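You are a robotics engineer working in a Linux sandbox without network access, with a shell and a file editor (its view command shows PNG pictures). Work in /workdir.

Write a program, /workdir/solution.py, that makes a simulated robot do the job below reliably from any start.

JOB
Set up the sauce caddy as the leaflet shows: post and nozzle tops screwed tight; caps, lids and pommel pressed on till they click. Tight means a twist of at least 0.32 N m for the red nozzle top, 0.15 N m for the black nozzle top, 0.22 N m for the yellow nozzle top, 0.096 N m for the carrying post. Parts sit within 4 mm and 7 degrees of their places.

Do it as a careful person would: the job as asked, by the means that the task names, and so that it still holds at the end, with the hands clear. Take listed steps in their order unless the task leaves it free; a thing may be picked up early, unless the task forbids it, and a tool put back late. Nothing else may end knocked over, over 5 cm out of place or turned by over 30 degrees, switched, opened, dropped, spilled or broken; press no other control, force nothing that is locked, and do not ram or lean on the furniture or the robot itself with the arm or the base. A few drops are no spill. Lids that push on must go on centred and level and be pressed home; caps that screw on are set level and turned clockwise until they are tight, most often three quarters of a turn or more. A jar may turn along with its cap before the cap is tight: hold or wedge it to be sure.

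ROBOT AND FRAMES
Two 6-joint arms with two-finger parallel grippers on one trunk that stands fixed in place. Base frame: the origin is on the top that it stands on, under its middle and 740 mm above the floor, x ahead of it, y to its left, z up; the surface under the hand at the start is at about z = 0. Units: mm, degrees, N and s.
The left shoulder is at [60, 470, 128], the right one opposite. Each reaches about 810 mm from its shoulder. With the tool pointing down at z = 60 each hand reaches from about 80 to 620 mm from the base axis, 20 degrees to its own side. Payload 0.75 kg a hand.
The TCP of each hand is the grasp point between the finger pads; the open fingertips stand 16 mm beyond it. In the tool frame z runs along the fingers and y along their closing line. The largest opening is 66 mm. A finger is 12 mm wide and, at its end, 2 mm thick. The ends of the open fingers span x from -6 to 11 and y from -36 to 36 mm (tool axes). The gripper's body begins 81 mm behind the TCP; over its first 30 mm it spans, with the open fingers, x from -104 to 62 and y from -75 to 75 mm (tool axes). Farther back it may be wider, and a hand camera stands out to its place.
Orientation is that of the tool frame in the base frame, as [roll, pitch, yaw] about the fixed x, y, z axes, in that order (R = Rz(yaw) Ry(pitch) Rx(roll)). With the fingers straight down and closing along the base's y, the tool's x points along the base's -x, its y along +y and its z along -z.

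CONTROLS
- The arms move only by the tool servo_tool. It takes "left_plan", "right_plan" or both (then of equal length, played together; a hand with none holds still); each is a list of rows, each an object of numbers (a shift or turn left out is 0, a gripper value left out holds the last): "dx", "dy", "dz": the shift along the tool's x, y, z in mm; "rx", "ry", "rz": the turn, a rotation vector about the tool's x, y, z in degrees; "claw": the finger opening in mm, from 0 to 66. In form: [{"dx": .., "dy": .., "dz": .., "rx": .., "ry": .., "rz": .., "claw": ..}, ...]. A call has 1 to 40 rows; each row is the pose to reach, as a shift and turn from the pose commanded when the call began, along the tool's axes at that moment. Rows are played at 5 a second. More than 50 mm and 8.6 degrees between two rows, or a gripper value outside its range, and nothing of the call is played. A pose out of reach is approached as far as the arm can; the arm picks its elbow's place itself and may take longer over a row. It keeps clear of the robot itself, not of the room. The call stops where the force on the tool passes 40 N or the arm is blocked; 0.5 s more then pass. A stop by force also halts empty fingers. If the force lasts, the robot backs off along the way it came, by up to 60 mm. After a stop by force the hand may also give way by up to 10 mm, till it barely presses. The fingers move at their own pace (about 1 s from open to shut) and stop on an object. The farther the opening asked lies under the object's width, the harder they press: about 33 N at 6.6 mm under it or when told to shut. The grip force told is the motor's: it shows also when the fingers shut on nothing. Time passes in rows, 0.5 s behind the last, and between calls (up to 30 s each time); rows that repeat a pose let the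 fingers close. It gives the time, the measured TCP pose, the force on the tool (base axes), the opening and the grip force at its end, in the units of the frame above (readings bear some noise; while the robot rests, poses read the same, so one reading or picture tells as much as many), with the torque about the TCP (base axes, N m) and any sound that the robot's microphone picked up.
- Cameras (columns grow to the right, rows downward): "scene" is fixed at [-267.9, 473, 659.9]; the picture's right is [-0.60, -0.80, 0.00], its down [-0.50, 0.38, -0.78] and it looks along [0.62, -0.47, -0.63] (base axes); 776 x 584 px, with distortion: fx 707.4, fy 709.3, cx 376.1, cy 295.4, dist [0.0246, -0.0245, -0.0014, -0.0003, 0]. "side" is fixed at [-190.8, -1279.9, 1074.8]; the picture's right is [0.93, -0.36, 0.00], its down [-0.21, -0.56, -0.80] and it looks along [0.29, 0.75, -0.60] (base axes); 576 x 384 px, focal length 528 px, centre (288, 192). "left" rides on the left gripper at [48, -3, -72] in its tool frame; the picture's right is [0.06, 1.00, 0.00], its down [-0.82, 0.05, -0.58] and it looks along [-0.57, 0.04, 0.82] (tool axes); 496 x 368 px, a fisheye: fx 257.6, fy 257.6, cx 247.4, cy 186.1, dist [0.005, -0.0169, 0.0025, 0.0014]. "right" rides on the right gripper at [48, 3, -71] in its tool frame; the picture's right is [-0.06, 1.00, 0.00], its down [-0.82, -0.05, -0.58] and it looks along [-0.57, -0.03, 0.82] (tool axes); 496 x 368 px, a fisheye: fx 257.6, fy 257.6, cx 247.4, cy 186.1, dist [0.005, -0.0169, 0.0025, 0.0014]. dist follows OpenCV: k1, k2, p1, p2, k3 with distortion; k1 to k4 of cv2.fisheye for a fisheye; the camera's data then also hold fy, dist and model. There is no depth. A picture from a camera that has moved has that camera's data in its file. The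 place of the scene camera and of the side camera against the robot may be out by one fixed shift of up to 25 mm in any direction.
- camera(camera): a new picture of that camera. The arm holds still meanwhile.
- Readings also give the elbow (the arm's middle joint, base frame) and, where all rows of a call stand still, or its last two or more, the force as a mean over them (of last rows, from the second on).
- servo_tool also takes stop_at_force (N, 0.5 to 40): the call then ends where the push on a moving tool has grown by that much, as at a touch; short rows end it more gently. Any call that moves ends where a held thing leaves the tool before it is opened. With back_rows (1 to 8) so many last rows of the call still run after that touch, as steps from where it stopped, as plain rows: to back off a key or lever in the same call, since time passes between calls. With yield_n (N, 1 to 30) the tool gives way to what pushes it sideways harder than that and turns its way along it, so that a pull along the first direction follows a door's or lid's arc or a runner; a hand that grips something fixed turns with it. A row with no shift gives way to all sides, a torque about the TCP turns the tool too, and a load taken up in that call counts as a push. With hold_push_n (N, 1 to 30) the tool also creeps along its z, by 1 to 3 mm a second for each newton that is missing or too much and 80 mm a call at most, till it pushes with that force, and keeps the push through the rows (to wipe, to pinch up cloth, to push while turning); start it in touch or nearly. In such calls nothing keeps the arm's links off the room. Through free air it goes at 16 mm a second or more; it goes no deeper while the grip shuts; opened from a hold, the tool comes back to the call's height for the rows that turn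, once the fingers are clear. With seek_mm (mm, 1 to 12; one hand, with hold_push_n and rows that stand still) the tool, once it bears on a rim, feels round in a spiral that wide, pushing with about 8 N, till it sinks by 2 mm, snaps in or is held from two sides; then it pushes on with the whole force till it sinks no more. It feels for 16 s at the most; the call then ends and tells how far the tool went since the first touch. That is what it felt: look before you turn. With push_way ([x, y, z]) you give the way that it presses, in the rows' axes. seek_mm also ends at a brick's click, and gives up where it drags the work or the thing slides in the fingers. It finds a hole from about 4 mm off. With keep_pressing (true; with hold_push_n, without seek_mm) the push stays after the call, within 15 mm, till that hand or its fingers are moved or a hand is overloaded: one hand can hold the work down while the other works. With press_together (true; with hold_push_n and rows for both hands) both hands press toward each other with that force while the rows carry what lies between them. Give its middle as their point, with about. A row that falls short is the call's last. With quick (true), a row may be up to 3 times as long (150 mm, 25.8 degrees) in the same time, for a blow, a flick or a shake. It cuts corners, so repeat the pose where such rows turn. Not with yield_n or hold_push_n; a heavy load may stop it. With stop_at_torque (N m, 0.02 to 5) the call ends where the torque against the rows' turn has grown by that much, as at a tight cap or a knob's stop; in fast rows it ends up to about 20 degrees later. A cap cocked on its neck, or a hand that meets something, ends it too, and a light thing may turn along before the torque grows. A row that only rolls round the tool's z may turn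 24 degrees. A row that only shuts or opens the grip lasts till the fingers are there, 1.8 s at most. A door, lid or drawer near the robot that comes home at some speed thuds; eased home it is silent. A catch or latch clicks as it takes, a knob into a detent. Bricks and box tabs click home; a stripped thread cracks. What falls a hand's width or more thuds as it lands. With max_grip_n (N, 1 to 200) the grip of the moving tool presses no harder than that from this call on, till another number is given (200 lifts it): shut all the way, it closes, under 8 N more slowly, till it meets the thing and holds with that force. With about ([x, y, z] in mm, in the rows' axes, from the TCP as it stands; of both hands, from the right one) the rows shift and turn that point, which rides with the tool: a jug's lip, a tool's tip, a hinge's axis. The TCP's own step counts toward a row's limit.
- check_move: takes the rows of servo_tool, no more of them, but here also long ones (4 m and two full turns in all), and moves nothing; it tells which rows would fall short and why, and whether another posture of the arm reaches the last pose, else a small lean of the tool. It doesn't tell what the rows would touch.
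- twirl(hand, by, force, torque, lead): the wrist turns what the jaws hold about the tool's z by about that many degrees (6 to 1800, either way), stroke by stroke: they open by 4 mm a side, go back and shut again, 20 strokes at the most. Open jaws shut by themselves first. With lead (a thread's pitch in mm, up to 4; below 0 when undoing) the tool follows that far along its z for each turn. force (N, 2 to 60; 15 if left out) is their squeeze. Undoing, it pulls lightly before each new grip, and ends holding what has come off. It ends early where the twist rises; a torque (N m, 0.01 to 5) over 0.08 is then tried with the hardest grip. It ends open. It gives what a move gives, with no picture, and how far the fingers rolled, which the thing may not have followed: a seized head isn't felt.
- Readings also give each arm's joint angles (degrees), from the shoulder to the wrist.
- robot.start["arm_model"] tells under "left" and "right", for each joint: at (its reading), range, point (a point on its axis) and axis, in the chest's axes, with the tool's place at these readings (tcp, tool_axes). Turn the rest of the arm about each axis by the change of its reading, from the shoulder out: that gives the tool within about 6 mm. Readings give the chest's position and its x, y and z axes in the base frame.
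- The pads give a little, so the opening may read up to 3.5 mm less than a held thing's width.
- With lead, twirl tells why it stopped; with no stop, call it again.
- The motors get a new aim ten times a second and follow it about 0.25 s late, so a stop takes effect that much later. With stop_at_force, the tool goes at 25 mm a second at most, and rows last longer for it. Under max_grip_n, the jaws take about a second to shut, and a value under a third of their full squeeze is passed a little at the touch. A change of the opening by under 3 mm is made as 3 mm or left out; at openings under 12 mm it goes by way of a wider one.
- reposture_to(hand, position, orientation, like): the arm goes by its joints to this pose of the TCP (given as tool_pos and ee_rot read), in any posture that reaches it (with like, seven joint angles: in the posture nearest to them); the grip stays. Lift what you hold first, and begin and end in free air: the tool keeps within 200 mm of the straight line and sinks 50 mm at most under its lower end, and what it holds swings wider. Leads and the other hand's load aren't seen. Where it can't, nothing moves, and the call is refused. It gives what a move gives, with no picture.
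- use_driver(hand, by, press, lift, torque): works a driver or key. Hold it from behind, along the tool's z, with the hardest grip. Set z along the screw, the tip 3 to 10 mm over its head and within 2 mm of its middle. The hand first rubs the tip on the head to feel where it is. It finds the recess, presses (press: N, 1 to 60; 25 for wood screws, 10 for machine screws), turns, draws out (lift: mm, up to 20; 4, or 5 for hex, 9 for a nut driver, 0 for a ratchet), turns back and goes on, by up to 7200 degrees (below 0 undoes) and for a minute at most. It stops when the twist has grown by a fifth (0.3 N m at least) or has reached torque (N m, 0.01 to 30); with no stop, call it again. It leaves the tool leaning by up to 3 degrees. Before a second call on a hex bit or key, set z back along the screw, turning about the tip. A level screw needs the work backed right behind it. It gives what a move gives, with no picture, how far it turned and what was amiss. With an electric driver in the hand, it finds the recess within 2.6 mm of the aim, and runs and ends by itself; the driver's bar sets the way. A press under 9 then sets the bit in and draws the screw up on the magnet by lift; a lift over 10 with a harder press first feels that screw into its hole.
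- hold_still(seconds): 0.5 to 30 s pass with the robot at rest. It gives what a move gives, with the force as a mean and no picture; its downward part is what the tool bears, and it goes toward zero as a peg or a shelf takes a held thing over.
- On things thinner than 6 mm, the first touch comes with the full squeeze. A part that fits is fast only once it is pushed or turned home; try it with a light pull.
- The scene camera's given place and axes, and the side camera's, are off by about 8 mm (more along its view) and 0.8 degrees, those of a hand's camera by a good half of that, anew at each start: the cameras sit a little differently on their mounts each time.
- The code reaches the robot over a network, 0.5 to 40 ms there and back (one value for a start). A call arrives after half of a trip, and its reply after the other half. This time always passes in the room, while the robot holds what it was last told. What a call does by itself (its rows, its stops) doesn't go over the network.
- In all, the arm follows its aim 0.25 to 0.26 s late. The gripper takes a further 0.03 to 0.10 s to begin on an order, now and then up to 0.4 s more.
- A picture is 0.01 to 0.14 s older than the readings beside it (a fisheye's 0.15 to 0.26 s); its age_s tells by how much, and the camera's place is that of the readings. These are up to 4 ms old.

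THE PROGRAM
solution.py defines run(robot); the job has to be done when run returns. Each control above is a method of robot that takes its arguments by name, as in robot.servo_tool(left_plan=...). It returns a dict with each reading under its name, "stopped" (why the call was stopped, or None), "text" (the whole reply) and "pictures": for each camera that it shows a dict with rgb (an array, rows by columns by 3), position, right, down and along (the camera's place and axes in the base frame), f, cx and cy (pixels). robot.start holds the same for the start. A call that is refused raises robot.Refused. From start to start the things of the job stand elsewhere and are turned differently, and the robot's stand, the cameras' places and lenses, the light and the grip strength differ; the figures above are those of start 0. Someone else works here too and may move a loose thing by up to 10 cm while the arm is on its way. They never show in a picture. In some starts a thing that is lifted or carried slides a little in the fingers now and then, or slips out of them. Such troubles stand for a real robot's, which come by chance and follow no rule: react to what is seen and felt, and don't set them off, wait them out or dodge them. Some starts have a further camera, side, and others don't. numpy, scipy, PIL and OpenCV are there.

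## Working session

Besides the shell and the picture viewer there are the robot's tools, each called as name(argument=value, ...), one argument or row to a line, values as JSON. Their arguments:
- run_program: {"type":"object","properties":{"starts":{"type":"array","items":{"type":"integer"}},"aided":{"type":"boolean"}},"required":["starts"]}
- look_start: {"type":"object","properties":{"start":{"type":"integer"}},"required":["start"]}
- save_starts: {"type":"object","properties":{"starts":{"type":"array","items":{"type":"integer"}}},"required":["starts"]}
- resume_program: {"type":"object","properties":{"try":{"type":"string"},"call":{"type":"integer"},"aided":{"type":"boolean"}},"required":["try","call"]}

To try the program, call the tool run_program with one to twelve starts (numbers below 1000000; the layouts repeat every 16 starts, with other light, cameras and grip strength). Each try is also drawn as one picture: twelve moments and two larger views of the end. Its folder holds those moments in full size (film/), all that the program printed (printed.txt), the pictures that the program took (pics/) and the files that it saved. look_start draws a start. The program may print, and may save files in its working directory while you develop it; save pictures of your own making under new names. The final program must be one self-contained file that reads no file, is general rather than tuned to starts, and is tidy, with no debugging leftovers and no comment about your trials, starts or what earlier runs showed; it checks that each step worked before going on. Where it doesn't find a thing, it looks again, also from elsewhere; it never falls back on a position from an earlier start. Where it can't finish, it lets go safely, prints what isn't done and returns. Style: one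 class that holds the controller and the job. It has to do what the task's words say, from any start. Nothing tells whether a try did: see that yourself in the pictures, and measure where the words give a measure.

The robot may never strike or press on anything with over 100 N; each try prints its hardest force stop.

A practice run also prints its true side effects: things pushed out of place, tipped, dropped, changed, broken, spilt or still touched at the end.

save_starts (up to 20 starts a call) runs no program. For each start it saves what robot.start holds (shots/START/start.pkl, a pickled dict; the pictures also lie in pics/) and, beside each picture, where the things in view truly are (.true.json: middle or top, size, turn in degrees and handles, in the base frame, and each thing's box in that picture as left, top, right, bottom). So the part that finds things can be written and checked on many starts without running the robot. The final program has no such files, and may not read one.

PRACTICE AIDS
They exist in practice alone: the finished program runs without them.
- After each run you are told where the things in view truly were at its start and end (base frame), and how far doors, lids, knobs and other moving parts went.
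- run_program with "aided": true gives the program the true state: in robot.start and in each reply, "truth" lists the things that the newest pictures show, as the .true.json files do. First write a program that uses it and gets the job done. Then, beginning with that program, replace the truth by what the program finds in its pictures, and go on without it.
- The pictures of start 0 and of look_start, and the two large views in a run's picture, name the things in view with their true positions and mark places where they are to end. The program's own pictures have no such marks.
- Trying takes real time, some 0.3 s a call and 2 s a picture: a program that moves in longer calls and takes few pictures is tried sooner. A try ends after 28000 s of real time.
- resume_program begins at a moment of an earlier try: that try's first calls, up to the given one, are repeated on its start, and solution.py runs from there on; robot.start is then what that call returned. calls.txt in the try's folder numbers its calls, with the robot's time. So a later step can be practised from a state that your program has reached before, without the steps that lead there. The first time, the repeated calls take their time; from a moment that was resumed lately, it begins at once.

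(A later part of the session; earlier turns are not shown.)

```bash
cd /workdir; cat src/c_sense.py
```

```text
from b_vision import *
# ---------------------------------------------------------------- the robot and its job

# An arm's model: joint offsets, sag at shoulder and elbow, camera mount, origin of the caddy.
MODEL_GUESS = np.array([0, 0, 0, 0, 0, 0, 0.04, 0.04, 0, 0, 0, 0, 0, 0, 280, -30, 0])
MODEL_SPREAD = np.array([0.8, 0.4, 0.4, 2.5, 2, 2.5, 0.1, 0.15, 6, 6, 6, 0.4, 0.4, 0.4, 200, 200, 1.5])
POSE_NOISE = np.diag(np.array([0.35, 0.35, 0.35, 0.07, 0.07, 0.07]) ** 2)
MOUNT_NOISE = np.diag(np.array([0.2, 0.2, 0.2, 0.1, 0.1, 0.15]) ** 2)


def softened(weight, noise):
    return np.linalg.solve(np.eye(6) + weight @ noise, weight)


def joint_errors(model, q):
    errors = np.broadcast_to(model[:6], q.shape).copy()
    fore = np.sin(np.radians(q[..., 1] + q[..., 2]))
    errors[..., 1] += model[6] * (np.sin(np.radians(q[..., 1] + 11)) + fore) / 1.5
    errors[..., 2] += model[7] * fore
    return errors


SAUCES = {'yellow': -40, 'black': 40, 'red': 120}
RELISHES = {'green': 120, 'orange': 40, 'blue': -40}
SPOONS = {'first': ((150, 15), (-55, -118)), 'second': ((150, 65), (0, -118)),
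          'third': ((150, 115), (55, -118))}
POST_STAND = (150, -55)
# The rings, sockets and stud on the plate, and the holders on the tray: x, y, radius, top.
FIXTURES = np.array([(50, y, 28.7, 43) for y in SAUCES.values()]
                    + [(-50, y, 29.5, 29) for y in RELISHES.values()]
                    + [(*socket, 8.5, 45) for _, socket in SPOONS.values()] + [(0, 0, 3, 27)])
HOLDERS = [(*holder, 9, 31) for holder, _ in SPOONS.values()] + [(*POST_STAND, 3, 22)]
# The feet of the arms and of the camera pole, in the base frame.
FEET = [(60, 470, 112, 75), (60, -470, 112, 75), (0, 0, 52, 100)]
POLE = np.array([(0, 0, 60), (-200, 0, 690.0)])
LEAFLET_EDGE = 235
LYING = about(EZ, np.arange(0, 360, 30.0))[..., 0]


def first(pair):
    return pair[0]


class Sense:
    def __init__(self, robot):
        self.robot, self.now = robot, robot.start
        self.arms = {hand: SimpleNamespace(model=MODEL_GUESS.copy(), mount=None, fingers=None,
                                           view=None, sights=[], aim=self.reading(hand), adrift=True,
                                           drift=np.zeros(6), way=np.zeros(6), held=None,
                                           parked=True) for hand in SIDE}
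        self.parts = {}
        self.gains = {hand: np.ones(3) for hand in SIDE}
        self.plate, self.clicked = np.eye(4), False
        self.dice, self.whim = np.random.default_rng(0), 0.0
        self.add_part('post', 'grey', place=(0, 0, 18), holder=POST_STAND)
        for colour, y in SAUCES.items():
            self.add_part(f'{colour} bottle', colour, place=(50, y, PLATE_TOP))
        for kind, carrier in (('nozzle', 'bottle'), ('cap', 'nozzle')):
            for colour in SAUCES:
                self.add_part(f'{colour} {kind}', colour, carrier=f'{colour} {carrier}')
        for colour, y in RELISHES.items():
            self.add_part(f'{colour} pot', colour, place=(-50, y, PLATE_TOP))
        for colour in RELISHES:
            self.add_part(f'{colour} lid', colour, carrier=f'{colour} pot')
        for name, (holder, socket) in SPOONS.items():
            self.add_part(f'{name} spoon', 'grey', place=(*socket, PLATE_TOP), holder=holder)
        self.add_part('pommel', 'brown', carrier='post')

    def add_part(self, name, colour, place=None, carrier=None, holder=None):
        """Notes a part, in the leaflet's order; it belongs on a place of the plate or on a carrier.

        Post and spoons come in holders that are part of the tray.
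        """
        stand = holder and pose([*holder, TRAY_FLOOR])
        self.parts[name] = SimpleNamespace(name=name, kind=name.split()[-1], colour=colour, place=place,
                                           carrier=carrier, stand=stand, frame=stand, in_hand=None,
                                           missed_at=[], sure=False, placed=False, done=False)

    def standing_about(self, *except_for):
        """The parts whose places are known and that no hand holds."""
        return [part for part in self.parts.values() if part.frame is not None
                and part.in_hand is None and not any(part is other for other in except_for)]

    def fixtures(self):
        on_plate = FIXTURES.copy()
        on_plate[:, :2] = carry(self.plate, FIXTURES[:, :3])[:, :2]
        return np.vstack([on_plate, HOLDERS])

    # ------------------------------------------------------------ readings and calibration

    def reading(self, hand):
        rotation = Rotation.from_euler('xyz', self.now[hand + '_ee_rot'], degrees=True)
        return pose(self.now[hand + '_tool_pos'], rotation.as_matrix())

    def joints(self, hand):
        return backward(hand, self.reading(hand))

    def gap(self, hand):
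        return self.now[hand + '_finger_gap']

    def modelled(self, hand, q, model):
        return pose(-model[14:]) @ forward(hand, q + joint_errors(model, q))

    def tool(self, hand):
        """Where the tool truly is."""
        return self.modelled(hand, self.joints(hand), self.arms[hand].model)

    def joints_for(self, hand, frames):
        """The joint readings at which the tool truly is at these poses."""
        arm = self.arms[hand]
        q = backward(hand, pose(arm.model[14:]) @ frames)
        return q - joint_errors(arm.model, q)

    def calibrate(self, hand):
        """Fits the arm's model to all camera poses that were measured so far."""
        arm = self.arms[hand]
        q, cameras, weights = (np.array(column) for column in zip(*arm.sights))
        weights = np.concatenate([weights, [arm.fingers[1]]])

        def misfit(model):
            mount = nudged(arm.mount, model[8:14])
            return np.vstack([twist_between(cameras, self.modelled(hand, q, model) @ mount),
                              twist_between(arm.fingers[0], mount)])

        prior = np.diag(1 / MODEL_SPREAD ** 2)
        for step in range(4):
            error = misfit(arm.model)
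            slopes = np.stack([misfit(arm.model + 0.01 * e) - error for e in np.eye(17)], -1) / 0.01
            size = np.einsum('ni,nij,nj->n', error, weights, error)
            trust = 1 / (1 + size / 12) if step else np.ones(len(size))
            weighted = np.swapaxes(slopes, 1, 2) @ weights * trust[:, None, None]
            pull = (weighted @ error[..., None]).sum(0)[:, 0] + prior @ (arm.model - MODEL_GUESS)
            arm.model = arm.model - np.linalg.solve((weighted @ slopes).sum(0) + prior, pull)

    def snap(self, hand):
        """A picture of a hand's camera, in the tool's frame."""
        arm = self.arms[hand]
        shot = self.robot.camera(camera=hand)['pictures'][hand]
        view = SimpleNamespace(rgb=shot['rgb'], hand=hand, gap=self.gap(hand), masks={},
                               focus=np.array([shot['f'], shot['fy']]),
                               centre=np.array([shot['cx'], shot['cy']]),
                               lens=np.append(np.flip(shot['dist']), 1))
        axes = np.array([shot['right'], shot['down'], shot['along']]).T
        camera = pose(shot['position'], Rotation.from_matrix(axes).as_matrix())
        if arm.mount is None:
            arm.mount = inverse(self.reading(hand)) @ camera
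        if len(arm.sights) == 0:
            mount, weight = fit_mount(view, arm.mount)
            arm.fingers = mount, softened(weight, MOUNT_NOISE)
            arm.model[8:14] = twist_between(arm.mount, mount)
        view.q = backward(hand, camera @ inverse(arm.mount))
        view.camera = nudged(arm.mount, arm.model[8:14])
        rows, columns = np.indices(view.rgb.shape[:2])
        rim = np.hypot(columns - view.centre[0], rows - view.centre[1]) > 262
        rim[:2] = rim[-2:] = rim[:, :2] = rim[:, -2:] = True
        view.free = np.uint8(~rim & (silhouette(view, finger_bodies(view.gap), 2) == 0))
        arm.view = view
        return view

    def place_view(self, view):
        arm = self.arms[view.hand]
        view.tool = self.modelled(view.hand, view.q, arm.model)
        view.camera = view.tool @ nudged(arm.mount, arm.model[8:14])

    def follow_plate(self, view, usable):
        """Notes how far the caddy, with all that stands on it, has slid on the tray."""
        spread = [0.5, 0.5, 0.6, 0.1, 0.1, 0.1, 1, 1, 0.35]
        plate, _, _ = fit_camera(view, usable, self.plate, spread, (10, 7, 5, 4, 3))
        for part in self.standing_about():
            if part.placed:
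                part.frame = plate @ inverse(self.plate) @ part.frame
        self.plate = plate

    def look(self, hand):
        """Takes a picture and improves the calibration with the tray and plate in it."""
        arm, view = self.arms[hand], self.snap(hand)
        self.place_view(view)
        things = [b for part in self.standing_about() for b in bodies(part)] + self.held_bodies(view)
        usable = view.free & (1 - silhouette(view, things, 3))
        if not arm.sights:
            view.camera = pose(search_tray(view)) @ view.camera
            spread, reaches, needed = [30, 30, 8, 3, 3, 3], (25, 25, 20, 20, 15, 15, 10, 10), 140
        elif len(arm.sights) < 4:
            spread, reaches, needed = [5, 5, 3, 1, 1, 1], (16, 16, 12, 10), 60
        else:
            spread, reaches, needed = [2, 2, 2, 0.5, 0.5, 0.5], (), 30
        if self.parts['post'].placed:
            self.follow_plate(view, usable)
        _, weight, view.agree = fit_camera(view, usable, self.plate, spread + [1e-3] * 3,
                                           reaches + (7, 5, 4, 3, 3))
        if view.agree >= needed:
            arm.sights.append((view.q, view.camera, softened(weight, POSE_NOISE)))
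            self.calibrate(hand)
        self.place_view(view)
        bare = silhouette(view, [TRAY]) & usable & (1 - silhouette(view, [carry(self.plate, PLATE)], 4))
        if np.count_nonzero(bare) > 3000 and view.agree >= needed:
            tray = np.median(view.rgb[bare > 0], axis=0)
            gain = TRAY_COLOUR / tray
            if tray.max() > 245:
                gain = self.gains[hand] / self.gains[hand][2] * gain[2]
            self.gains[hand] = gain
        view.gain = self.gains[hand]
        return view

    # ------------------------------------------------------------ finding things

    def held_bodies(self, view):
        part = self.arms[view.hand].held
        return [] if part is None else bodies(part, view.tool @ part.in_hand)

    def usable(self, view, part):
        """The pixels where no other known thing hides the part or could be taken for it."""
        if part.in_hand is not None:
            alike = [b for other in self.standing_about() if other.colour == part.colour for b in bodies(other)]
            return view.free & (1 - silhouette(view, alike, 1))
        eye, hiding = view.camera[:3, 3], self.held_bodies(view)
        distance = np.inf if part.frame is None else np.linalg.norm(middle(part) - eye)
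        for other in self.standing_about(part):
            alike = other.colour == part.colour or part.colour in ('black', 'brown')
            if alike or np.linalg.norm(middle(other) - eye) < distance and other.kind != 'spoon':
                hiding += bodies(other)
        if part.colour == 'black':
            origin = self.arms[view.hand].model[14:]
            hiding += [lathe((r, 0), (r, top)) + [x, y, 0] - origin for x, y, r, top in FEET]
            elbow = arm_points(view.hand, view.q)[0]
            for a, b, r in ((*POLE, 24), (shoulder(view.hand), elbow, 50),
                            (shoulder(view.hand) - 90 * EZ, shoulder(view.hand), 62),
                            (shoulder(view.hand) - [190, 0, 90], shoulder(view.hand) - 90 * EZ, 62)):
                joints = np.linspace(a, b, 4) - origin
                hiding += [np.vstack([r * BALL + c, r * BALL + d]) for c, d in zip(joints, joints[1:])]
            hiding += [lathe((6, 20), (6, top)) + [x, y, 0] for x, y, r, top in self.fixtures() if r < 10]
        return view.free & (1 - silhouette(view, hiding, 1))

    def search(self, part, views, spots, toppled=False):
        """The best resting pose for a part in these views, and how well it agrees with them."""
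        usables, found = [self.usable(view, part) for view in views], [(0.0, None)]
        spots = spots[(spots[:, 0] < TRAY[-1, 0]) | (abs(spots[:, 1]) > LEAFLET_EDGE)]
        families = [[EZ, *LYING[:6]]] if part.kind == 'cap' else [[EZ], LYING][:1 + toppled]
        for k, axes in enumerate(families):
            for frame in likely_poses(part, views, usables, spots, axes):
                score, frame = self.search_near(part, views, usables, frame, [frame[:3, 2]], 9.0)
                doubted = any(np.linalg.norm(middle(part, frame) - spot) < 15 for spot in part.missed_at)
                found.append((score - 0.08 * k - 0.2 * doubted, frame))
        return max(found, key=first)

    def search_near(self, part, views, usables, frame, axes, radius):
        """The same within a radius around a pose."""
        if part.colour == 'black':
            views = [shaded(view, bodies(part, frame), usable) for view, usable in zip(views, usables)]
        spots = middle(part, frame) + level_grid(radius, 1.5)
        rough = [best_trial(part, resting(part.kind, spots, axis), views, usables) for axis in axes]
        found = []
        for _, frame in sorted(rough, key=first)[-3:]:
            spread = [20, 20, 0.35, 0.01, 0.01, 30 if abs(frame[2, 2]) < 0.7 else 0.01]
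            frame, share = fit_part(part, frame, views, usables, spread)
            found.append(((agreement(part, frame, views, usables) + share) / 2, frame))
        return max(found, key=first)
```

```bash
cd /workdir; cat src/d_move.py
```

```text
from c_sense import *


def box_points(low, high, step=14.0):
    """Points on the faces of a box."""
    axes = [np.linspace(a, b, int(np.ceil((b - a) / step)) + 1) for a, b in zip(low, high)]
    points = np.array(np.meshgrid(*axes)).reshape(3, -1).T
    return points[((points == low) | (points == high)).any(1)]


PAD = np.array([0.5, 0, 10.5])
GRIP_WIDTH = {'post': 18, 'bottle': 48, 'nozzle': 40, 'cap': 14, 'pot': 49, 'lid': 57, 'spoon': 8,
              'pommel': 38}
# The +y finger with the jaws shut, in sections: z, x from and to, y from and to.
FINGER = [(16.5, -2, 8, 0, 2), (11, -4, 9, 0.5, 4.5), (5, -6, 11, 1, 7), (-3, -9, 12, 2, 10.5),
          (-12, -12, 14, 3, 14.5), (-22, -16, 16, 4, 19), (-33, -20, 19, 5, 23),
          (-44, -24, 22, 6, 27), (-55, -28, 30, 7, 30), (-67, -30, 30, 7, 31), (-81, -30, 30, 7, 31)]
FINGER_POINTS = np.array([(x, y, z) for z, x0, x1, y0, y1 in FINGER[:-1]
                          for x in np.linspace(x0, x1, 3 + (z < -20)) for y in (y0, y1)])
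HAND_BOXES = np.array([[(-28, -75, -110), (30, 75, -81)], [(38, -16, -92), (62, 16, -62)],
                       [(-104, -23, -135), (-58, 23, -85)], [(-58, -20, -140), (-28, 20, -110)],
                       [(-34, -38, -170), (36, 38, -110)]])
HAND_POINTS = np.vstack([box_points(*box, step) for box, step in zip(HAND_BOXES, (14, 14, 16, 20, 20))])
# The foot of the left arm as the robot keeps clear of it: x, y, radius, top.
ARM_FOOT = np.array([(60, 470, 114, 88), (60, 470, 82, 175), (-10, 470, 106, 120), (-80, 470, 106, 100)])
STIFFNESS = np.array([0.75, 5.0, 4.4, 0.18, 0.65, 0.18])  # N m a degree


def rod_distance(points, a, b):
    share = np.clip((points - a) @ (b - a) / ((b - a) @ (b - a)), 0, 1)
    return np.linalg.norm(points - a - share[..., None] * (b - a), axis=-1)


def eased(count):
    share = np.arange(1, count + 1) / count
    return 0.55 * share + 0.45 * share ** 2 * (3 - 2 * share)


def joint_play(q):
    """By how much the joints sag under their aim, and by how much friction holds them back."""
    upper = np.radians(q[1])
    out = (59.55 * np.cos(upper) + 300 * np.sin(upper) + 300 * np.sin(upper + np.radians(q[2]))) / 100
    return (np.array([0, 0.05 - 0.23 * out, -0.45, 0, 0, 0]),
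            np.array([0.12, 0.1 + 0.13 * out, 0.36, 0.14, 0.18, 0.12]))


class Trouble(Exception):
    """A step went wrong in a way that a new attempt may mend."""


class Move(Sense):
    # ------------------------------------------------------------ clearance

    def hand_points(self, gap):
        finger = FINGER_POINTS + gap / 2 * EY
        return np.vstack([finger, finger * [1, -1, 1], HAND_POINTS])

    def solids(self, hand, ignore):
        """The things that stand about, as cylinders: the middles of both ends, and the radius."""
        origin = self.arms[hand].model[14:]
        posts = np.vstack([FEET, ARM_FOOT * [1, SIDE[hand], 1, 1]]) - [*origin[:2], 0, 0]
        rows = [(x, y, 0, x, y, top, r) for x, y, r, top in np.vstack([posts, self.fixtures()])]
        for part in self.standing_about(*ignore):
            axis, foot = part.frame[:3, 2], part.frame[:3, 3]
            rows += [(*foot + piece[0][1] * axis, *foot + piece[-1][1] * axis, max(piece)[0])
                     for piece in PROFILES[part.kind]]
        return np.split(np.float32(rows), [3, 6], axis=1)

    def clearance(self, hand, q, gap, load=None, ignore=()):
        """Least distance between the arm, at each row of joint readings, and all else.

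        load is a part and its pose in the tool frame; it counts as a piece of the arm.
        """
        arm = self.arms[hand]
        origin = arm.model[14:]
        elbow, wrist, axes = arm_points(hand, q + joint_errors(arm.model, q))
        local = self.hand_points(gap)
        if load is not None:
            local = np.vstack([local, carry(load[1], skin(load[0].kind, 14, 4))])
            ignore = (*ignore, load[0])
        points = carry(pose(wrist + 200 * axes[..., 2] - origin, axes), local)
        fore = wrist[:, None] + (elbow - wrist)[:, None] * np.linspace(0, 1, 9)[:, None] - origin
        points = np.concatenate([points, fore], 1)
        radii = np.float32(np.append(np.zeros(len(local)), [42, 42, 36, 33, 33, 36, 40, 45, 50]))
        x, y, z = np.ascontiguousarray(np.moveaxis(points, -1, 0), np.float32)
        shelf = np.maximum(np.maximum(148 - x, y + 90), abs(z - 425) - 12)
        leaflet = np.maximum(np.maximum(178 + 0.445 * z - 0.89 * x, abs(y) - LEAFLET_EDGE), z - 285)
        outside = np.maximum(np.maximum(TRAY[0, 0] - x, x - TRAY[-1, 0]),
                             np.maximum(TRAY[0, 1] - y, y - TRAY[-1, 1]))
        rim = 1.8 + np.hypot(np.maximum(abs(outside + 2.5) - 2.5, 0), np.maximum(z - 11, 0))
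        floor = z - floor_at(points) + np.append(10 * (local[:, 2] > -20), np.zeros(9))
        least = (np.min([shelf, leaflet, rim, floor, 390 - x], axis=0) - radii).min(1)

        a, b, radius = self.solids(hand, ignore)
        low, high = (np.stack([f(c, axis=1) for c in (x, y, z)], -1)[:, None] for f in (np.min, np.max))
        row, k = np.nonzero(((high > np.minimum(a, b) - radius - 45)
                             & (low < np.maximum(a, b) + radius + 45)).all(-1))
        apart = [c[row] - a[k, i, None] for i, c in enumerate((x, y, z))]
        along = sum(c * unit(b - a)[k, i, None] for i, c in enumerate(apart))
        side = np.sqrt(abs(sum(c * c for c in apart) - along ** 2)) - radius[k]
        end = np.maximum(-along, along - np.linalg.norm(b - a, axis=1)[k, None])
        away = np.where(np.minimum(side, end) > 0, np.sqrt(side ** 2 + end ** 2), np.maximum(side, end))
        np.minimum.at(least, row, (away - radii).min(1))

        other = OTHER[hand]
        elbow, wrist, axes = arm_points(other, self.joints_for(other, self.rest_pose(other)))
        few = np.r_[0:len(local):4, -9:0]
        for a, b, radius in ((*POLE, 27), (elbow, wrist, 45), (wrist, wrist + 200 * axes[:, 2], 45),
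                             (wrist + 85 * axes[:, 2], wrist + 90 * axes[:, 2], 110)):
            away = rod_distance(points[:, few] + origin, a, b) - radius - radii[few]
            least = np.minimum(least, away.min(1))
        return least

    def load(self, hand):
        part = self.arms[hand].held
        return None if part is None else (part, part.in_hand)

    def stretch(self, hand, a, b, step=8.0):
        """Joint readings from a to b, so dense that nothing on the hand skips more than step."""
        size = abs(b - a) @ np.radians([500, 500, 400, 150, 250, 110]) * 0.7
        return np.linspace(a, b, int(size / step) + 2)

    def route(self, hand, start, goal, gap, margin, patience, random_nodes=0):
        """Corners of a clear path through joint space, or None."""
        load = self.load(hand)
        ends = self.clearance(hand, np.array([start, goal]), gap, load)
        ends_at = forward(hand, np.array([start, goal]))

        def clear(a, b):
            q = self.stretch(hand, a, b)
            apart = np.linalg.norm(forward(hand, q)[:, None, :3, 3] - ends_at[:, :3, 3], axis=-1)
            wanted = np.minimum(margin, (ends - 1.5 + 0.15 * apart).min(1))
            return all((self.clearance(hand, q[k], gap, load) >= wanted[k]).all()
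                       for k in (slice(None, None, 6), slice(None)))

        def drawn_back(q):
            frame = forward(hand, q)
            inward = unit((shoulder(hand) - frame[:3, 3]) * [1, 1, 0])
            shifts = [up * EZ + back * inward for up in (25, 55, 90, 140, 200)
                      for back in (0, 25, 60, 110, 170)]
            shifts += [-far * frame[:3, 2] for far in (40, 90)]
            shifts += [far * frame[:3, 0] * [1, 1, 0] for far in (-70, -30, 30, 70)]
            trials = np.vstack([backward(hand, pose(np.array(shifts)) @ frame),
                                self.dice.normal(q, [6, 8, 8, 12, 12, 25], (random_nodes, 6))])
            trials = trials[joint_room(trials) > 0]
            return trials[self.clearance(hand, trials, gap, load) > margin] if len(trials) else trials

        if clear(start, goal):
            return [goal]
        home = self.joints_for(hand, self.rest_pose(hand))
        nodes = np.vstack([start, goal, drawn_back(start), drawn_back(goal), home,
                           np.append(home[:5], start[5]), np.append(home[:5], goal[5])])
        costs = (abs(nodes[:, None] - nodes) * [1.5, 1.5, 1, 1, 1, 1]).max(-1) + 12
        checked = {(0, 1): False}
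        costs[0, 1] = np.inf
        for _ in range(patience):
            total, before = dijkstra(np.where(np.isinf(costs), 0, costs), indices=0,
                                     return_predecessors=True)
            if np.isinf(total[1]):
                break
            chain = [1]
            while chain[0] != 0:
                chain.insert(0, before[chain[0]])
            for edge in zip(chain, chain[1:]):
                if edge not in checked:
                    checked[edge] = clear(*nodes[list(edge)])
                if not checked[edge]:
                    costs[edge] = np.inf
                    costs[[node for node in edge if node > 1]] += 4
                    break
            else:
                return list(nodes[chain[1:]])
        return None

    def within_reach(self, hand, tools):
        """The poses, leaned a little about the pads where else the elbow would be nearly straight."""
        pads, axes = (tools @ pose(PAD))[..., :3, 3], tools[..., :3, :3]
        back = (200 + PAD[2]) * axes[..., 2]
        arm = pads - back + self.arms[hand].model[14:] - shoulder(hand)
        lever = np.cross(back, unit(arm))
        excess = np.maximum(np.linalg.norm(arm, axis=-1) - 595, 0)
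        lean = np.minimum(np.degrees(excess / (np.linalg.norm(lever, axis=-1) + 1)), 6)
        return pose(pads, about(unit(lever), lean) @ axes) @ pose(-PAD)

    def rest_pose(self, hand):
        return pose(np.array([235, 300 * SIDE[hand], 290]) - self.arms[hand].model[14:], DOWN)

    # ------------------------------------------------------------ moving

    def call(self, tool, **arguments):
        try:
            self.now = getattr(self.robot, tool)(**arguments)
        except self.robot.Refused as refusal:
            raise Trouble(f'a move was refused: {refusal}') from None
        self.clicked |= any(word in str(self.now.get('heard')) for word in ('click', 'snap'))
        return self.now

    def anchor(self, hand):
        """Makes the robot's commanded pose known again, in free air."""
        self.arms[hand].aim, self.arms[hand].adrift = self.reading(hand), False
        with contextlib.suppress(Trouble):
            self.call('reposture_to', hand=hand,
                      position=[float(v) for v in self.now[hand + '_tool_pos']],
                      orientation=[float(v) for v in self.now[hand + '_ee_rot']])

    def send(self, hand, aims, claw=None, **options):
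        """Plays commanded poses; tells whether all of them were played."""
        arm, poses = self.arms[hand], [self.arms[hand].aim]
        for aim in aims:
            twist = twist_between(poses[-1], aim)
            count = int(max(np.linalg.norm(twist[:3]) / 48, np.linalg.norm(twist[3:]) / 8.0)) + 1
            poses += list(nudged(poses[-1], np.arange(1, count + 1)[:, None] / count * twist))
        poses = np.array(poses[1:])
        while len(poses):
            rows = twist_between(np.eye(4), inverse(arm.aim) @ poses[:40])
            jumps = np.linalg.norm(np.diff(rows[:, 3:], axis=0), axis=1)
            rows = rows[:1 + np.append(jumps > 8.55, True).argmax()]
            plan = [dict(zip(('dx', 'dy', 'dz', 'rx', 'ry', 'rz'), map(float, row))) for row in rows]
            if claw is not None:
                plan[0]['claw'] = float(np.clip(claw, 0, OPEN))
            reply = self.call('servo_tool', **{hand + '_plan': plan}, **options)
            arm.aim, poses = poses[len(rows) - 1], poses[len(rows):]
            short = reply['stopped'] or 'out of reach' in reply['text']
            if short:
                arm.aim, arm.adrift = self.reading(hand), True
            self.check_gap(hand)
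            if short:
                return False
        return True

    def check_gap(self, hand):
        arm, part = self.arms[hand], self.arms[hand].held
        if part is not None and self.gap(hand) < GRIP_WIDTH[part.kind] / 2:
            arm.held, part.frame, part.in_hand = None, self.tool(hand) @ part.in_hand, None
            raise Trouble(f'the {part.name} has slipped out')

    def follow(self, hand, path, rest=0, free=True, strain=0.0, **options):
        """Leads the joints through these readings, with an aim ahead to beat their friction.

        In free air it learns from where they end how far off their aim is just now.
        """
        arm, aims = self.arms[hand], []
        start = held = self.joints(hand)
        way, run = arm.way * [0, 0.8, 0.8, 0, 0, 0], np.zeros(6)
        for q in path:
            step = np.where(abs(q - held) > 0.02, q - held, 0)
            run = np.where(step * run < 0, 0, run) + step
            way, held = np.where(run, np.sign(run), way), held + step
            sag, friction = joint_play(q)
            way = np.where(abs(strain) > 0.3 * friction, np.sign(strain), way)
            aims.append(forward(hand, q + sag + arm.drift + way * friction + strain))
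        played, arm.way = self.send(hand, aims + aims[-1:] * rest, **options), np.sign(way)
        if played and free and not self.bears(hand):
            lead, moved = backward(hand, arm.aim) - self.joints(hand) - sag, self.joints(hand) - start
            arm.drift = np.where((moved * way > 0.05) | (abs(run) > 0.8),
                                 lead - np.sign(way) * friction,
                                 np.clip(arm.drift, lead - friction, lead + friction))
        return played

    def travel(self, hand, goal, claw=None, rest=1):
        """Takes the tool to a pose by a path that is clear of everything."""
        arm, other = self.arms[hand], self.arms[OTHER[hand]]
        if not other.parked:
            self.park(OTHER[hand])
        arm.parked = False
        if arm.adrift:
            self.anchor(hand)
        arm.drift = 0.6 * arm.drift
        here, there = self.joints(hand), self.joints_for(hand, goal)
        gap = max(self.gap(hand), claw or 0)
        routes = (self.route(hand, here, there, gap, *care)
                  for care in ((14, 40), (8, 80), (3, 200), (2, 400, 60)))
        corners = joint_room(there) > -1 and next(filter(None, routes), None)
        if not corners:
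            raise Trouble('no clear way for the arm')
        path = []
        for a, b in zip([here] + corners, corners):
            whole = forward(hand, np.linspace(a, b, 9))
            steps = 8 * twist_between(whole[:-1], whole[1:])
            count = max(np.linalg.norm(steps[:, :3], axis=1).max() / 34,
                        np.linalg.norm(steps[:, 3:], axis=1).max() / 6.2, abs(b - a).max() / 9)
            path += list(a + (b - a) * eased(int(count) + 1)[:, None])
        if not self.follow(hand, path, claw=claw, rest=rest):
            raise Trouble('the arm was stopped on its way')

    def park(self, hand):
        self.travel(hand, self.rest_pose(hand), rest=0)
        self.arms[hand].parked = True

    def slide(self, hand, goal, step=12.0, **options):
        """Takes the tool toward a pose in a straight line, as far as the arm reaches."""
        here = self.tool(hand)
        twist = twist_between(here, goal)
        count = int(max(np.linalg.norm(twist[:3]) / step, np.linalg.norm(twist[3:]) / 5)) + 1
        path = self.joints_for(hand, self.within_reach(hand, nudged(here, eased(count)[:, None] * twist)))
        path = path[:np.append(joint_room(path) > -4, False).argmin()]
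        return len(path) > 0 and self.follow(hand, path, **options)

    def miss(self, hand, goal, point=10 * EZ):
        """How far a point that rides with the tool is from where the goal would have it."""
        return carry(self.tool(hand), point[None])[0] - carry(goal, point[None])[0]

    def bears(self, hand):
        """Whether the tool is pushed upward by more than the joints' friction explains."""
        return self.now[hand + '_force'][2] > 10.5

    def settle(self, hand, goal, point=10 * EZ, within=(0.5, 0.5, 0.8), tries=8):
        """Corrects the tool till that point is where the goal has it, or over what is in the way."""
        for _ in range(tries):
            miss = self.miss(hand, goal, point)
            if self.bears(hand) and miss[2] < 6:
                goal = raised(goal, max(miss[2], 0) + 1.5)
            elif (abs(miss) < within).all():
                break
            self.slide(hand, goal)

    def claw(self, hand, opening, rows=2, **options):
        self.send(hand, [self.arms[hand].aim] * rows, claw=opening, **options)
        return self.gap(hand)

    def roll(self, hand, by, step=20.0, rest=0, **options):
        """Turns the last joint alone, clockwise as seen along the tool; tells if it got there."""
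        arm = self.arms[hand]
        count = int(np.ceil(abs(by) / step))
        rows = [{'rz': float(by * min(k + 1, count) / count)} for k in range(count + rest)]
        stopped = self.call('servo_tool', **{hand + '_plan': rows}, **options)['stopped']
        arm.aim = self.reading(hand) if stopped else arm.aim @ pose(rotation=about(EZ, by))
        return not stopped

    def rolled(self, hand):
        """The last joint's angle, clockwise as seen along the tool."""
        return -SIDE[hand] * self.joints(hand)[5]

    def bear(self, hand, goal, force, point=PAD, **options):
        """Strains the joints so that the tool, if it is held at the goal, exerts this force."""
        q, model, spot = self.joints_for(hand, goal), self.arms[hand].model, pose(point)
        here = self.modelled(hand, q, model) @ spot
        levers = twist_between(here, self.modelled(hand, q + 0.01 * np.eye(6), model) @ spot) / 0.01
        strain = np.degrees(levers[:, :3] @ force) / 1000 / STIFFNESS
        return self.follow(hand, [q], free=False, strain=strain, **options)

    def twist(self, hand):
        """The torque with which the wrist turns clockwise."""
        return -float(self.reading(hand)[:3, 2] @ self.now[hand + '_moment'])
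```

```bash
cd /workdir; cat src/e_job.py
```

```text
from d_move import *

GRIP_HEIGHT = {'post': 108, 'bottle': 76, 'nozzle': 8, 'cap': 10.5, 'pot': 34, 'lid': 7.5,
               'spoon': 54, 'pommel': 22.5}
LYING_GRIP = {'post': 85, 'bottle': 60, 'nozzle': 8, 'cap': 11, 'pot': 24, 'lid': 6, 'spoon': 50,
              'pommel': 22.5}
YAWS = np.arange(0, 360, 15.0)
SPOON_YAWS = np.arange(60, 121, 3.0)  # the fingers close across the flat of the bowl
LEANS = [(lean, lean) for lean in (0, 12, -12, 24, -24, 36, -36, 48, -48)]
TIPPING = [(43, -37), (-37, 43)]
# Where each camera looks to find the loose things: x, y and the way it faces.
SURVEY = {'left': [(60, 400, 70), (130, 230, 0), (40, 130, -80), (-30, 320, -170), (-170, 260, -170)],
          'right': [(80, -280, 0), (40, -110, 80), (-30, -300, 170), (-190, -260, 170)]}
IN_HOLDER = [0.7, 0.7, 0.3, 0.3, 0.3, 0.1]  # how far a part may shift and turn there
NO_WAY = SimpleNamespace(cost=np.inf)


def cost(way):
    return way.cost


def opening_for(kind):
    return min(OPEN, GRIP_WIDTH[kind] + 22.0)


def approach_to(part):
    """From where, in the tool's frame, the open fingers close in on a part."""
    if part.kind == 'post' and part.frame[2, 2] > 0.7:
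        return pose(34 * EX)
    return pose(-(50 if part.kind == 'bottle' else 38) * EZ)


def heading(vector):
    return np.degrees(np.arctan2(vector[1], vector[0]))


class Handle(Move):
    # ------------------------------------------------------------ looking round

    def rate(self, hand, tools, gap, load=None, ignore=()):
        """A cost for each tool pose: high near limits and things, infinite where it won't do."""
        q = self.joints_for(hand, tools)
        room = joint_room(q)
        costs = np.full(len(q), np.inf)
        if (room > 0).any():
            space = self.clearance(hand, q[room > 0], gap, load, ignore)
            costs[room > 0] = np.where(space > 2, 40 * np.maximum(0, 1 - space / 12) ** 2, np.inf)
        stretched = (np.maximum(0, 55 - q[:, 2]) / 10) ** 2
        return costs + 12 * np.maximum(0, 1 - room / 12) + stretched

    def effort(self, hand, tools):
        moves = abs(self.joints_for(hand, tools) - self.joints(hand)).max(-1)
        return moves / 40 + self.arms[hand].parked

    def viewpoint(self, target, distance, hands=tuple(SIDE), yaw=None, slant=8, extra=0.0):
        """A hand and a pose from which its camera looks at the target, so far from the vertical."""
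        yaws, leans = (a.ravel() for a in np.meshgrid(YAWS, (0, -12, 12, 24, 36)))
        axes, off = facing(yaws, leans), np.clip(slant - leans, 12, 45)
        best = NO_WAY
        for hand in hands:
            seen_at = self.arms[hand].mount[:3, 3] + distance * about(EY, -off)[..., 2]
            tools = pose(target - (axes @ seen_at[..., None])[..., 0], axes)
            costs = self.rate(hand, tools, OPEN, self.load(hand))
            costs += abs(leans + off - slant) / 6 + abs(leans) / 30 + self.effort(hand, tools) / 3
            costs += extra + self.whim * self.dice.random(len(costs))
            if yaw is not None:
                costs += abs((yaws - yaw + 180) % 360 - 180) / 8
            best = min(best, SimpleNamespace(cost=costs.min(), hand=hand, tool=tools[costs.argmin()]),
                       key=cost)
        return best

    def look_from(self, way):
        if np.isinf(way.cost):
            raise Trouble('there is no place to look from')
        self.travel(way.hand, way.tool, claw=OPEN)
        return self.look(way.hand)

    def overview(self, hand):
        """Pictures of all the table on a hand's side."""
        stray = 10 * self.whim * self.dice.uniform(-1, 1, (len(SURVEY[hand]), 3)) * [1, 1, 0]
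        return [self.look_from(self.viewpoint([x, y, 0] + shift, 385 - 6 * self.whim, [hand], yaw))
                for (x, y, yaw), shift in zip(SURVEY[hand], stray)]

    def table_spots(self, hand):
        spots = np.mgrid[-380:290:4.0, -560:620:4.0, 0:1].reshape(3, -1).T
        return spots[(spots[:, 1] * SIDE[hand] > -60)
                     & (spots[:, 0] + self.arms[hand].model[14] > -110)]

    def survey(self):
        """Calibrates both arms on the tray and finds the loose parts."""
        views = {}
        for hand in SIDE:
            self.anchor(hand)
            self.slide(hand, pose([min(0, 225 - self.reading(hand)[0, 3]), 0, 0]) @ self.tool(hand), 35)
        for hand, side in SIDE.items():
            start = np.array([230, 200 * side, 330]) - self.arms[hand].model[14:]
            self.travel(hand, pose(start, DOWN), claw=OPEN)
            views[hand] = [self.look(hand)] + self.overview(hand)
            self.park(hand)
            for view in views[hand]:
                self.place_view(view)
        for part in self.parts.values():
            if part.frame is None:
                hand = 'left' if part.colour in SAUCES else 'right'
                score, frame = self.search(part, views[hand], self.table_spots(hand))
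                part.frame = frame if score > 0.4 else None

    def find(self, part):
        """Looks for a part round where it was last seen, and then all over the table."""
        if part.stand is not None:
            view = self.look_from(self.viewpoint(middle(part, part.stand), 200, slant=50))
            if self.best_fit(part, view, [part.stand], IN_HOLDER)[0] > 0.25:
                part.frame = part.stand
                return
        last, part.frame, part.sure = part.frame, None, False
        if last is not None:
            centre, views, yaw = middle(part, last) * [1, 1, 0], [], None
            for enough in (0.7, 0.5):
                views.append(self.look_from(self.viewpoint(centre, 330, yaw=yaw, slant=20)))
                score, frame = self.search(part, views, centre + level_grid(170, 4.0), True)
                if score > enough:
                    part.frame = frame
                    return
                yaw = heading(views[0].tool[:3, 0])
        for hand in sorted(SIDE, key=lambda h: (h == 'left') != (part.colour in SAUCES)):
            score, frame = self.search(part, self.overview(hand), self.table_spots(hand), True)
            if score > 0.45:
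                part.frame = frame
                return
        raise Trouble(f'the {part.name} is nowhere to be seen')

    def best_fit(self, part, view, frames, spread, axes=np.eye(3), pivot=None):
        """Fits the part's outline from each of these poses; gives the best score and its pose."""
        usable, found = self.usable(view, part), []
        if part.colour == 'black':
            view = shaded(view, bodies(part, frames[0]), usable)
        for k, frame in enumerate(frames):
            frame, score = fit_part(part, frame, [view], [usable], spread, axes, (8, 6, 4, 3, 3), pivot)
            if part.colour != 'grey':
                score = (score + agreement(part, frame, [view], [usable])) / 2
            found.append((score - 0.03 * (k > 0), frame))
        return max(found, key=first)

    def refit(self, part, view, radius=12.0):
        """Corrects where a loose part is from a near view; tells whether it points as it did."""
        axis = part.frame[:3, 2]
        if part.colour == 'grey':
            score, frame = self.best_fit(part, view, [part.frame], IN_HOLDER)
        else:
            axes = [axis] if abs(axis[2]) > 0.7 else about(EZ, np.arange(-30, 31, 15)) @ axis
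            if part.kind == 'cap' and radius > 8:
                axes = [EZ, *about(EZ, YAWS[:12])[..., 0]]
            score, frame = self.search_near(part, [view], [self.usable(view, part)], part.frame,
                                            axes, radius)
            if score < 0.45:
                part.missed_at.append(middle(part))
                raise Trouble(f'the {part.name} is not where it was')
        if part.kind == 'cap':
            outward, squareness, light = near_end(frame, view, self.usable(view, part))
            clear = score > 0.55 and squareness > 0.55 and not 0.68 < light < 0.82
            part.sure = clear or part.sure and abs(axis @ frame[:3, 2]) > 0.75
            if frame[:3, 2] @ (outward * (light - 0.75) if clear else axis) < 0:
                frame = frame @ pose(HEIGHT['cap'] * EZ, DOWN)
        part.frame = pose(frame[:3, 3], swing(axis, frame[:3, 2]) @ part.frame[:3, :3])
        part.score = score
        return axis @ frame[:3, 2] > 0.9

    def inspect(self, cap):
        """Looks at the ends of a tip cap, to learn which of them is open."""
        for tried in range(3):
            axis = cap.frame[:3, 2]
            if cap.sure:
                return
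            if abs(axis[2]) > 0.7:
                yaws, slant = [None if tried == 0 else 120 * tried], 22
            else:
                yaws, slant = [heading(axis), heading(-axis)], 52
            ways = [min((self.viewpoint(middle(cap), distance, yaw=yaw, slant=slant, extra=distance / 12)
                         for distance in (135, 170, 215)), key=cost) for yaw in yaws]
            ways = sorted((way for way in ways if way.cost < 45), key=cost)
            if ways:
                self.refit(cap, self.look_from(ways[tried % len(ways)]), 15)

    def check_hold(self, hand, view):
        """Measures how the held part lies in the fingers; a spoon shows too faintly for that."""
        part = self.arms[hand].held
        pads, grip = view.tool @ pose(PAD), pose(-PAD) @ part.in_hand

        def fitted(frames, turning):
            return self.best_fit(part, view, frames, [0.6, 0.3, 0.6, 0.6 * turning, turning, 0.1],
                                 pads[:3, :3], inverse(grip)[:3, 3])

        def rough(tilts):
            x, z, tilt = (a.ravel() for a in np.meshgrid(np.arange(-6, 6.1), np.arange(-4, 12), tilts))
            trials = pads @ pose(np.stack([x, 0 * x, z], -1), about(EY, tilt)) @ grip
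            return best_trial(part, trials, [view], [self.usable(view, part)], 0.008 * abs(tilt))[1]

        if part.kind == 'spoon':
            return
        if part.kind == 'post':
            score, frame = fitted([pads @ pose(down * EZ, about(EY, tilt)) @ grip
                                   for down in (0, 4, 8) for tilt in (0, -2, 2, -5, 5)], 0.5)
        else:
            guesses = [pads @ pose(shift) @ grip for shift in (0 * EZ, -4 * EX, 4 * EX, 4 * EZ - 2 * EX)]
            score, frame = fitted([*guesses, *raised(guesses[0], [-4, -8]), rough([0])], 0.04)
            tilted = fitted([rough([-12, -8, -4, 4, 8, 12])], 0.5)
            if tilted[0] > max(score + 0.12, 0.6):
                score, frame = tilted
        if score > 0.45:
            part.in_hand = inverse(view.tool) @ frame
        return score

    # ------------------------------------------------------------ taking and setting down

    def plan(self, part, place, leans, judge=None):
        """The cheapest way to take a part and set it down on a place.

        leans are those of the tool, in pairs for taking and setting down. judge gives a cost
        to each way that the part's axis may then point.
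        """
        best, axis = NO_WAY, part.frame[:3, 2]
        approach = approach_to(part)
        below = self.parts.get(part.carrier) if place[2] > PLATE_TOP else None
        keeps_its_turn = part.kind == 'spoon' and axis[2] > 0.7
        turns = SPOON_YAWS if keeps_its_turn else YAWS
        families = [turns] if abs(axis[2]) > 0.7 else [[heading(axis) + k] for k in (0, 180)]
        if part.kind == 'cap' and len(families) > 1 and leans is not TIPPING:
            families += [[heading(axis) + k] for k in (90, 270)]
        height = GRIP_HEIGHT[part.kind] if axis[2] > 0.7 else LYING_GRIP[part.kind]
        floor = np.vstack(bodies(part))[:, 2].min()

        def room(hand, tools, width, gap, rise, ignore):
            costs = np.zeros(len(tools))
            for poses, opening in ((tools, gap), (tools @ approach, gap), (tools, width),
                                   (raised(tools, rise), width)):
                fine = np.isfinite(costs)
                costs[fine] = np.maximum(costs[fine], self.rate(hand, poses[fine], opening, ignore=ignore))
            return costs

        for snug, (lean, lean_there), hand, yaws in itertools.product((0, 1), leans, SIDE, families):
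            stray = self.dice.uniform(-6, 6) * (self.whim > 0 and snug)
            takes = pose(part.frame[:3, 3] + height * axis, facing(yaws, lean + stray))
            takes = takes @ pose(-PAD - 2 * snug * EZ)
            takes = raised(takes, max(0, floor + 1.5 - carry(takes[0], FINGER_POINTS * [1, 0, 1])[:, 2].min()))
            grips, axes = inverse(part.frame) @ takes, facing(turns, lean_there + stray)
            turned = axes @ grips[0, :3, :3].T
            by_its_ends = abs(grips[0, 2, 1]) > 0.7
            width = (HEIGHT if by_its_ends else GRIP_WIDTH)[part.kind]
            gap = min(width + 9, OPEN) if snug else opening_for(part.kind)
            liked = np.full(len(turns), abs(lean - 3) / 5 + 8 * by_its_ends + 12 * snug)
            liked += self.whim * self.dice.random() + (0 if judge is None else judge(turned[:, :, 2]))
            if liked.min() >= best.cost:
                continue
            lowest = (np.vstack(BODIES[part.kind]) @ turned[0, 2]).min()
            feet = place - lowest * EZ - HEIGHT[part.kind] / 2 * turned[:, :, 2] * [1, 1, 0]
            puts = pose(feet, turned) @ grips[0]
            take = room(hand, takes, width, gap, 28, [part]) + self.effort(hand, takes)
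            if take.min() + liked.min() >= best.cost:
                continue
            take += self.whim * self.dice.random(len(take))
            put = room(hand, puts, width, opening_for(part.kind), 40, [part, below])
            rolls = [self.joints_for(hand, tools)[:, 5] for tools in (takes, puts)]
            costs = (take[:, None] + put + liked
                     + abs(rolls[0][:, None] - rolls[1]) / 60)
            if keeps_its_turn:
                costs = np.where(np.eye(len(turns)), costs + abs(turns - 90) / 4, np.inf)
            i, j = np.unravel_index(costs.argmin(), costs.shape)
            if costs[i, j] < best.cost:
                best = SimpleNamespace(cost=costs[i, j], hand=hand, grip=grips[i], gap=gap,
                                       goal=puts[j] @ inverse(grips[i]))
        return best

    def towers(self):
        """The places of the tall parts on the caddy."""
        return carry(self.plate, np.array([part.place for part in self.parts.values()
                                           if part.kind in ('post', 'bottle')]))

    def free_spots(self, part, middle_y, count=4):
        """Level places near that y of the base with room for the part and a hand."""
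        origin = self.arms['left'].model[14:]
        spots = np.mgrid[100:420:15.0, -330:331:15.0, 0:1].reshape(3, -1).T - origin * [1, 1, 0]
        size = max(RADIUS[part.kind], 0 if part.frame[2, 2] > 0.7 else HEIGHT[part.kind] / 2)
        floors = floor_at(spots[:, None] + (size + 14) * CIRCLE)
        spots[:, 2] = floors[:, 0]
        things = [(*fixture[:2], fixture[2] + fixture[3] / 2) for fixture in self.fixtures()]
        things += [(x - origin[0], y - origin[1], r + top / 2) for x, y, r, top in FEET]
        things += [(*middle(other)[:2], RADIUS[other.kind] + middle(other)[2])
                   for other in self.standing_about(part)]
        things = np.array(things + [(x, y, 100) for x, y, _ in self.towers()])
        room = (np.linalg.norm(spots[:, None, :2] - things[:, :2], axis=-1) - things[:, 2]).min(1) - size
        merit = np.minimum(room, 70) - 0.3 * np.hypot(*(spots + origin - [170, middle_y, 0])[:, :2].T)
        merit[(np.ptp(floors, axis=1) > 0) | (room < 12)] = -np.inf
        best = []
        while len(best) < count and merit.max() > -np.inf:
            best.append(spots[merit.argmax()])
            merit[np.linalg.norm(spots - best[-1], axis=1) < 50] = -np.inf
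        return best

    def hand_over(self, part, place, leans):
        """The cheapest way to set an upright part down where it can better be taken from."""
        best, frame = NO_WAY, part.frame
        for spot in self.free_spots(part, 0):
            way = self.plan(part, spot, LEANS)
            if way.cost < best.cost:
                part.frame = way.goal
                way.cost += self.plan(part, place, leans).cost
                part.frame = frame
                best = min(best, way, key=cost)
        return best

    def righting(self, part):
        """The next move that brings a part that lies, or stands on its head, nearer to upright."""
        side = np.sign(middle(part)[1] + self.arms['left'].model[15])
        spots = self.free_spots(part, 0, 3) + self.free_spots(part, 150 * side, 2)

        def upward(axes):
            return np.where(axes[:, 2] > 0.9, 0, np.inf)

        def easy_to_tip(spot):
            grips = [pose(spot + RADIUS[part.kind] * EZ, facing(YAWS + 180 * (lean > 0), lean)) @ pose(-PAD)
                     for lean, _ in TIPPING]
            costs = np.array([self.rate(hand, tools, opening_for(part.kind), ignore=[part])
                              + 4 * (k > 0) for hand in SIDE for k, tools in enumerate(grips)])
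            costs = np.max([np.roll(costs, k, 1) for k in (-1, 0, 1)], axis=0).min(0)
            return lambda axes: np.where(abs(axes[:, 2]) < 0.4,
                                         costs[np.round(heading(axes.T) / 15).astype(int)], np.inf)

        lies = abs(part.frame[2, 2]) < 0.7
        ways = [self.plan(part, spot, TIPPING, judge=upward) for spot in spots if lies]
        if min(ways + [NO_WAY], key=cost).cost > 16:
            for spot in spots:
                ways.append(self.plan(part, spot, LEANS if lies else TIPPING, judge=easy_to_tip(spot)))
                if np.isfinite(ways[-1].cost):
                    ways[-1].cost += 14
        return min(ways + [NO_WAY], key=cost)

    def grip(self, hand, part):
        """Shuts the fingers on a part, which draws it into their middle."""
        centre = pose(HEIGHT[part.kind] / 2 * EZ)
        gap = self.claw(hand, 0, max_grip_n=200)
        grip = pose(-PAD) @ inverse(self.tool(hand)) @ part.frame
        by_its_ends = abs(grip[1, 2]) > 0.7
        width = (HEIGHT if by_its_ends else GRIP_WIDTH)[part.kind]
        if self.now['stopped'] or not -4.5 < gap - width < 2.5:
            raise Trouble(f'the fingers missed the {part.name}')
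        square = unit(grip[:3, 2] * ([0, 1, 0] if by_its_ends else [1, 0, 1]))
        grip = pose(rotation=swing(grip[:3, 2], square)) @ grip @ centre
        grip[1, 3] = 0
        self.arms[hand].held, part.in_hand = part, pose(PAD) @ grip @ inverse(centre)

    def take(self, part, way):
        """Picks a part up; tells False, and leaves it, if it has turned meanwhile."""
        hand, grip, approach = way.hand, way.grip, approach_to(part)
        self.travel(hand, part.frame @ grip @ approach, claw=way.gap)
        if not self.refit(part, self.look(hand)):
            return False
        self.settle(hand, part.frame @ grip @ approach, within=(3, 3, 8), tries=2)
        self.slide(hand, raised(part.frame @ grip, 1.5))
        self.settle(hand, raised(part.frame @ grip, 1.5), within=(1.5, 1.5, 2.5), tries=2)
        if not self.refit(part, self.look(hand), 6):
            self.slide(hand, self.tool(hand) @ approach)
            return False
        self.settle(hand, part.frame @ grip, within=(0.9, 0.9, 1.5), tries=4)
        self.grip(hand, part)
        self.slide(hand, raised(self.tool(hand), 30), 8)
        return True

    def let_go(self, hand, frame):
        """Opens the fingers on the held part, which is then thought to be at frame."""
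        arm, part = self.arms[hand], self.arms[hand].held
        self.bear(hand, self.tool(hand), 0 * EZ, claw=opening_for(part.kind), rest=3)
        arm.held, part.in_hand, part.frame = None, None, frame

    def release(self, hand, frame):
        """Lets go and draws back."""
        part = self.arms[hand].held
        self.let_go(hand, frame)
        self.slide(hand, self.tool(hand) @ approach_to(part), rest=1)

    def lower(self, hand, tool, heights, step=5):
        """Lowers the held part from height to height over a pose of the tool, till it is held up.

        Gives how far its foot then is from where that pose would have it.
        """
        for height in heights:
            self.slide(hand, raised(tool, height), step, free=False, rest=1)
            miss = self.miss(hand, tool, self.arms[hand].held.in_hand[:3, 3])
            if miss[2] > height + 3:
                break
        return miss

    def set_down(self, hand, tool):
        """Sets the held part on the floor under a pose of the tool."""
        part = self.arms[hand].held
        self.travel(hand, raised(tool, 22))
        self.check_hold(hand, self.look(hand))
        corners = np.vstack(bodies(part, tool @ part.in_hand))
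        lowest = min(corners[:, 2].min(), carry(tool, FINGER_POINTS)[:, 2].min() - 1)
        self.slide(hand, raised(tool, floor_at(corners.mean(0)) - lowest - 1), 8, free=False)
        frame = self.tool(hand) @ part.in_hand
        axis = np.sign(frame[2, 2]) * EZ if abs(frame[2, 2]) > 0.7 else unit(frame[:3, 2] * [1, 1, 0])
        self.release(hand, resting(part.kind, middle(part, frame), axis))
        self.refit(part, self.look(hand))

    def shift(self, part, way):
        if self.take(part, way):
            self.set_down(way.hand, way.goal @ way.grip)

    def fetch(self, part, place, leans):
        """Takes a part so that it can be set on its place; gives the hand and the part's goal."""
        for _ in range(9):
            if part.kind == 'cap':
                self.inspect(part)
            if part.frame[2, 2] > 0.7:
                way = self.plan(part, place, leans)
                direct = way.cost < 12 or part.stand is not None
                detour = way if direct else self.hand_over(part, place, leans)
                if way.cost < detour.cost + 4:
                    if self.take(part, way):
                        return way.hand, way.goal
                    continue
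            else:
                detour = self.righting(part)
            if np.isinf(detour.cost):
                break
            self.shift(part, detour)
        raise Trouble(f'there is no way to take the {part.name}')

    def prepare(self, part):
        """Stands a low part upright, away from where post and bottles will bar the way to it."""
        for _ in range(4):
            if part.kind == 'cap':
                self.inspect(part)
            cramped = level_distance(self.towers(), middle(part)).min() < 105
            if part.frame[2, 2] < 0.7:
                ways = [self.righting(part)]
            else:
                ways = [self.plan(part, spot, LEANS) for spot in self.free_spots(part, 60) if cramped]
            way = min(ways + [NO_WAY], key=cost)
            if way.cost > (90 if cramped else 35):
                return
            self.shift(part, way)
```

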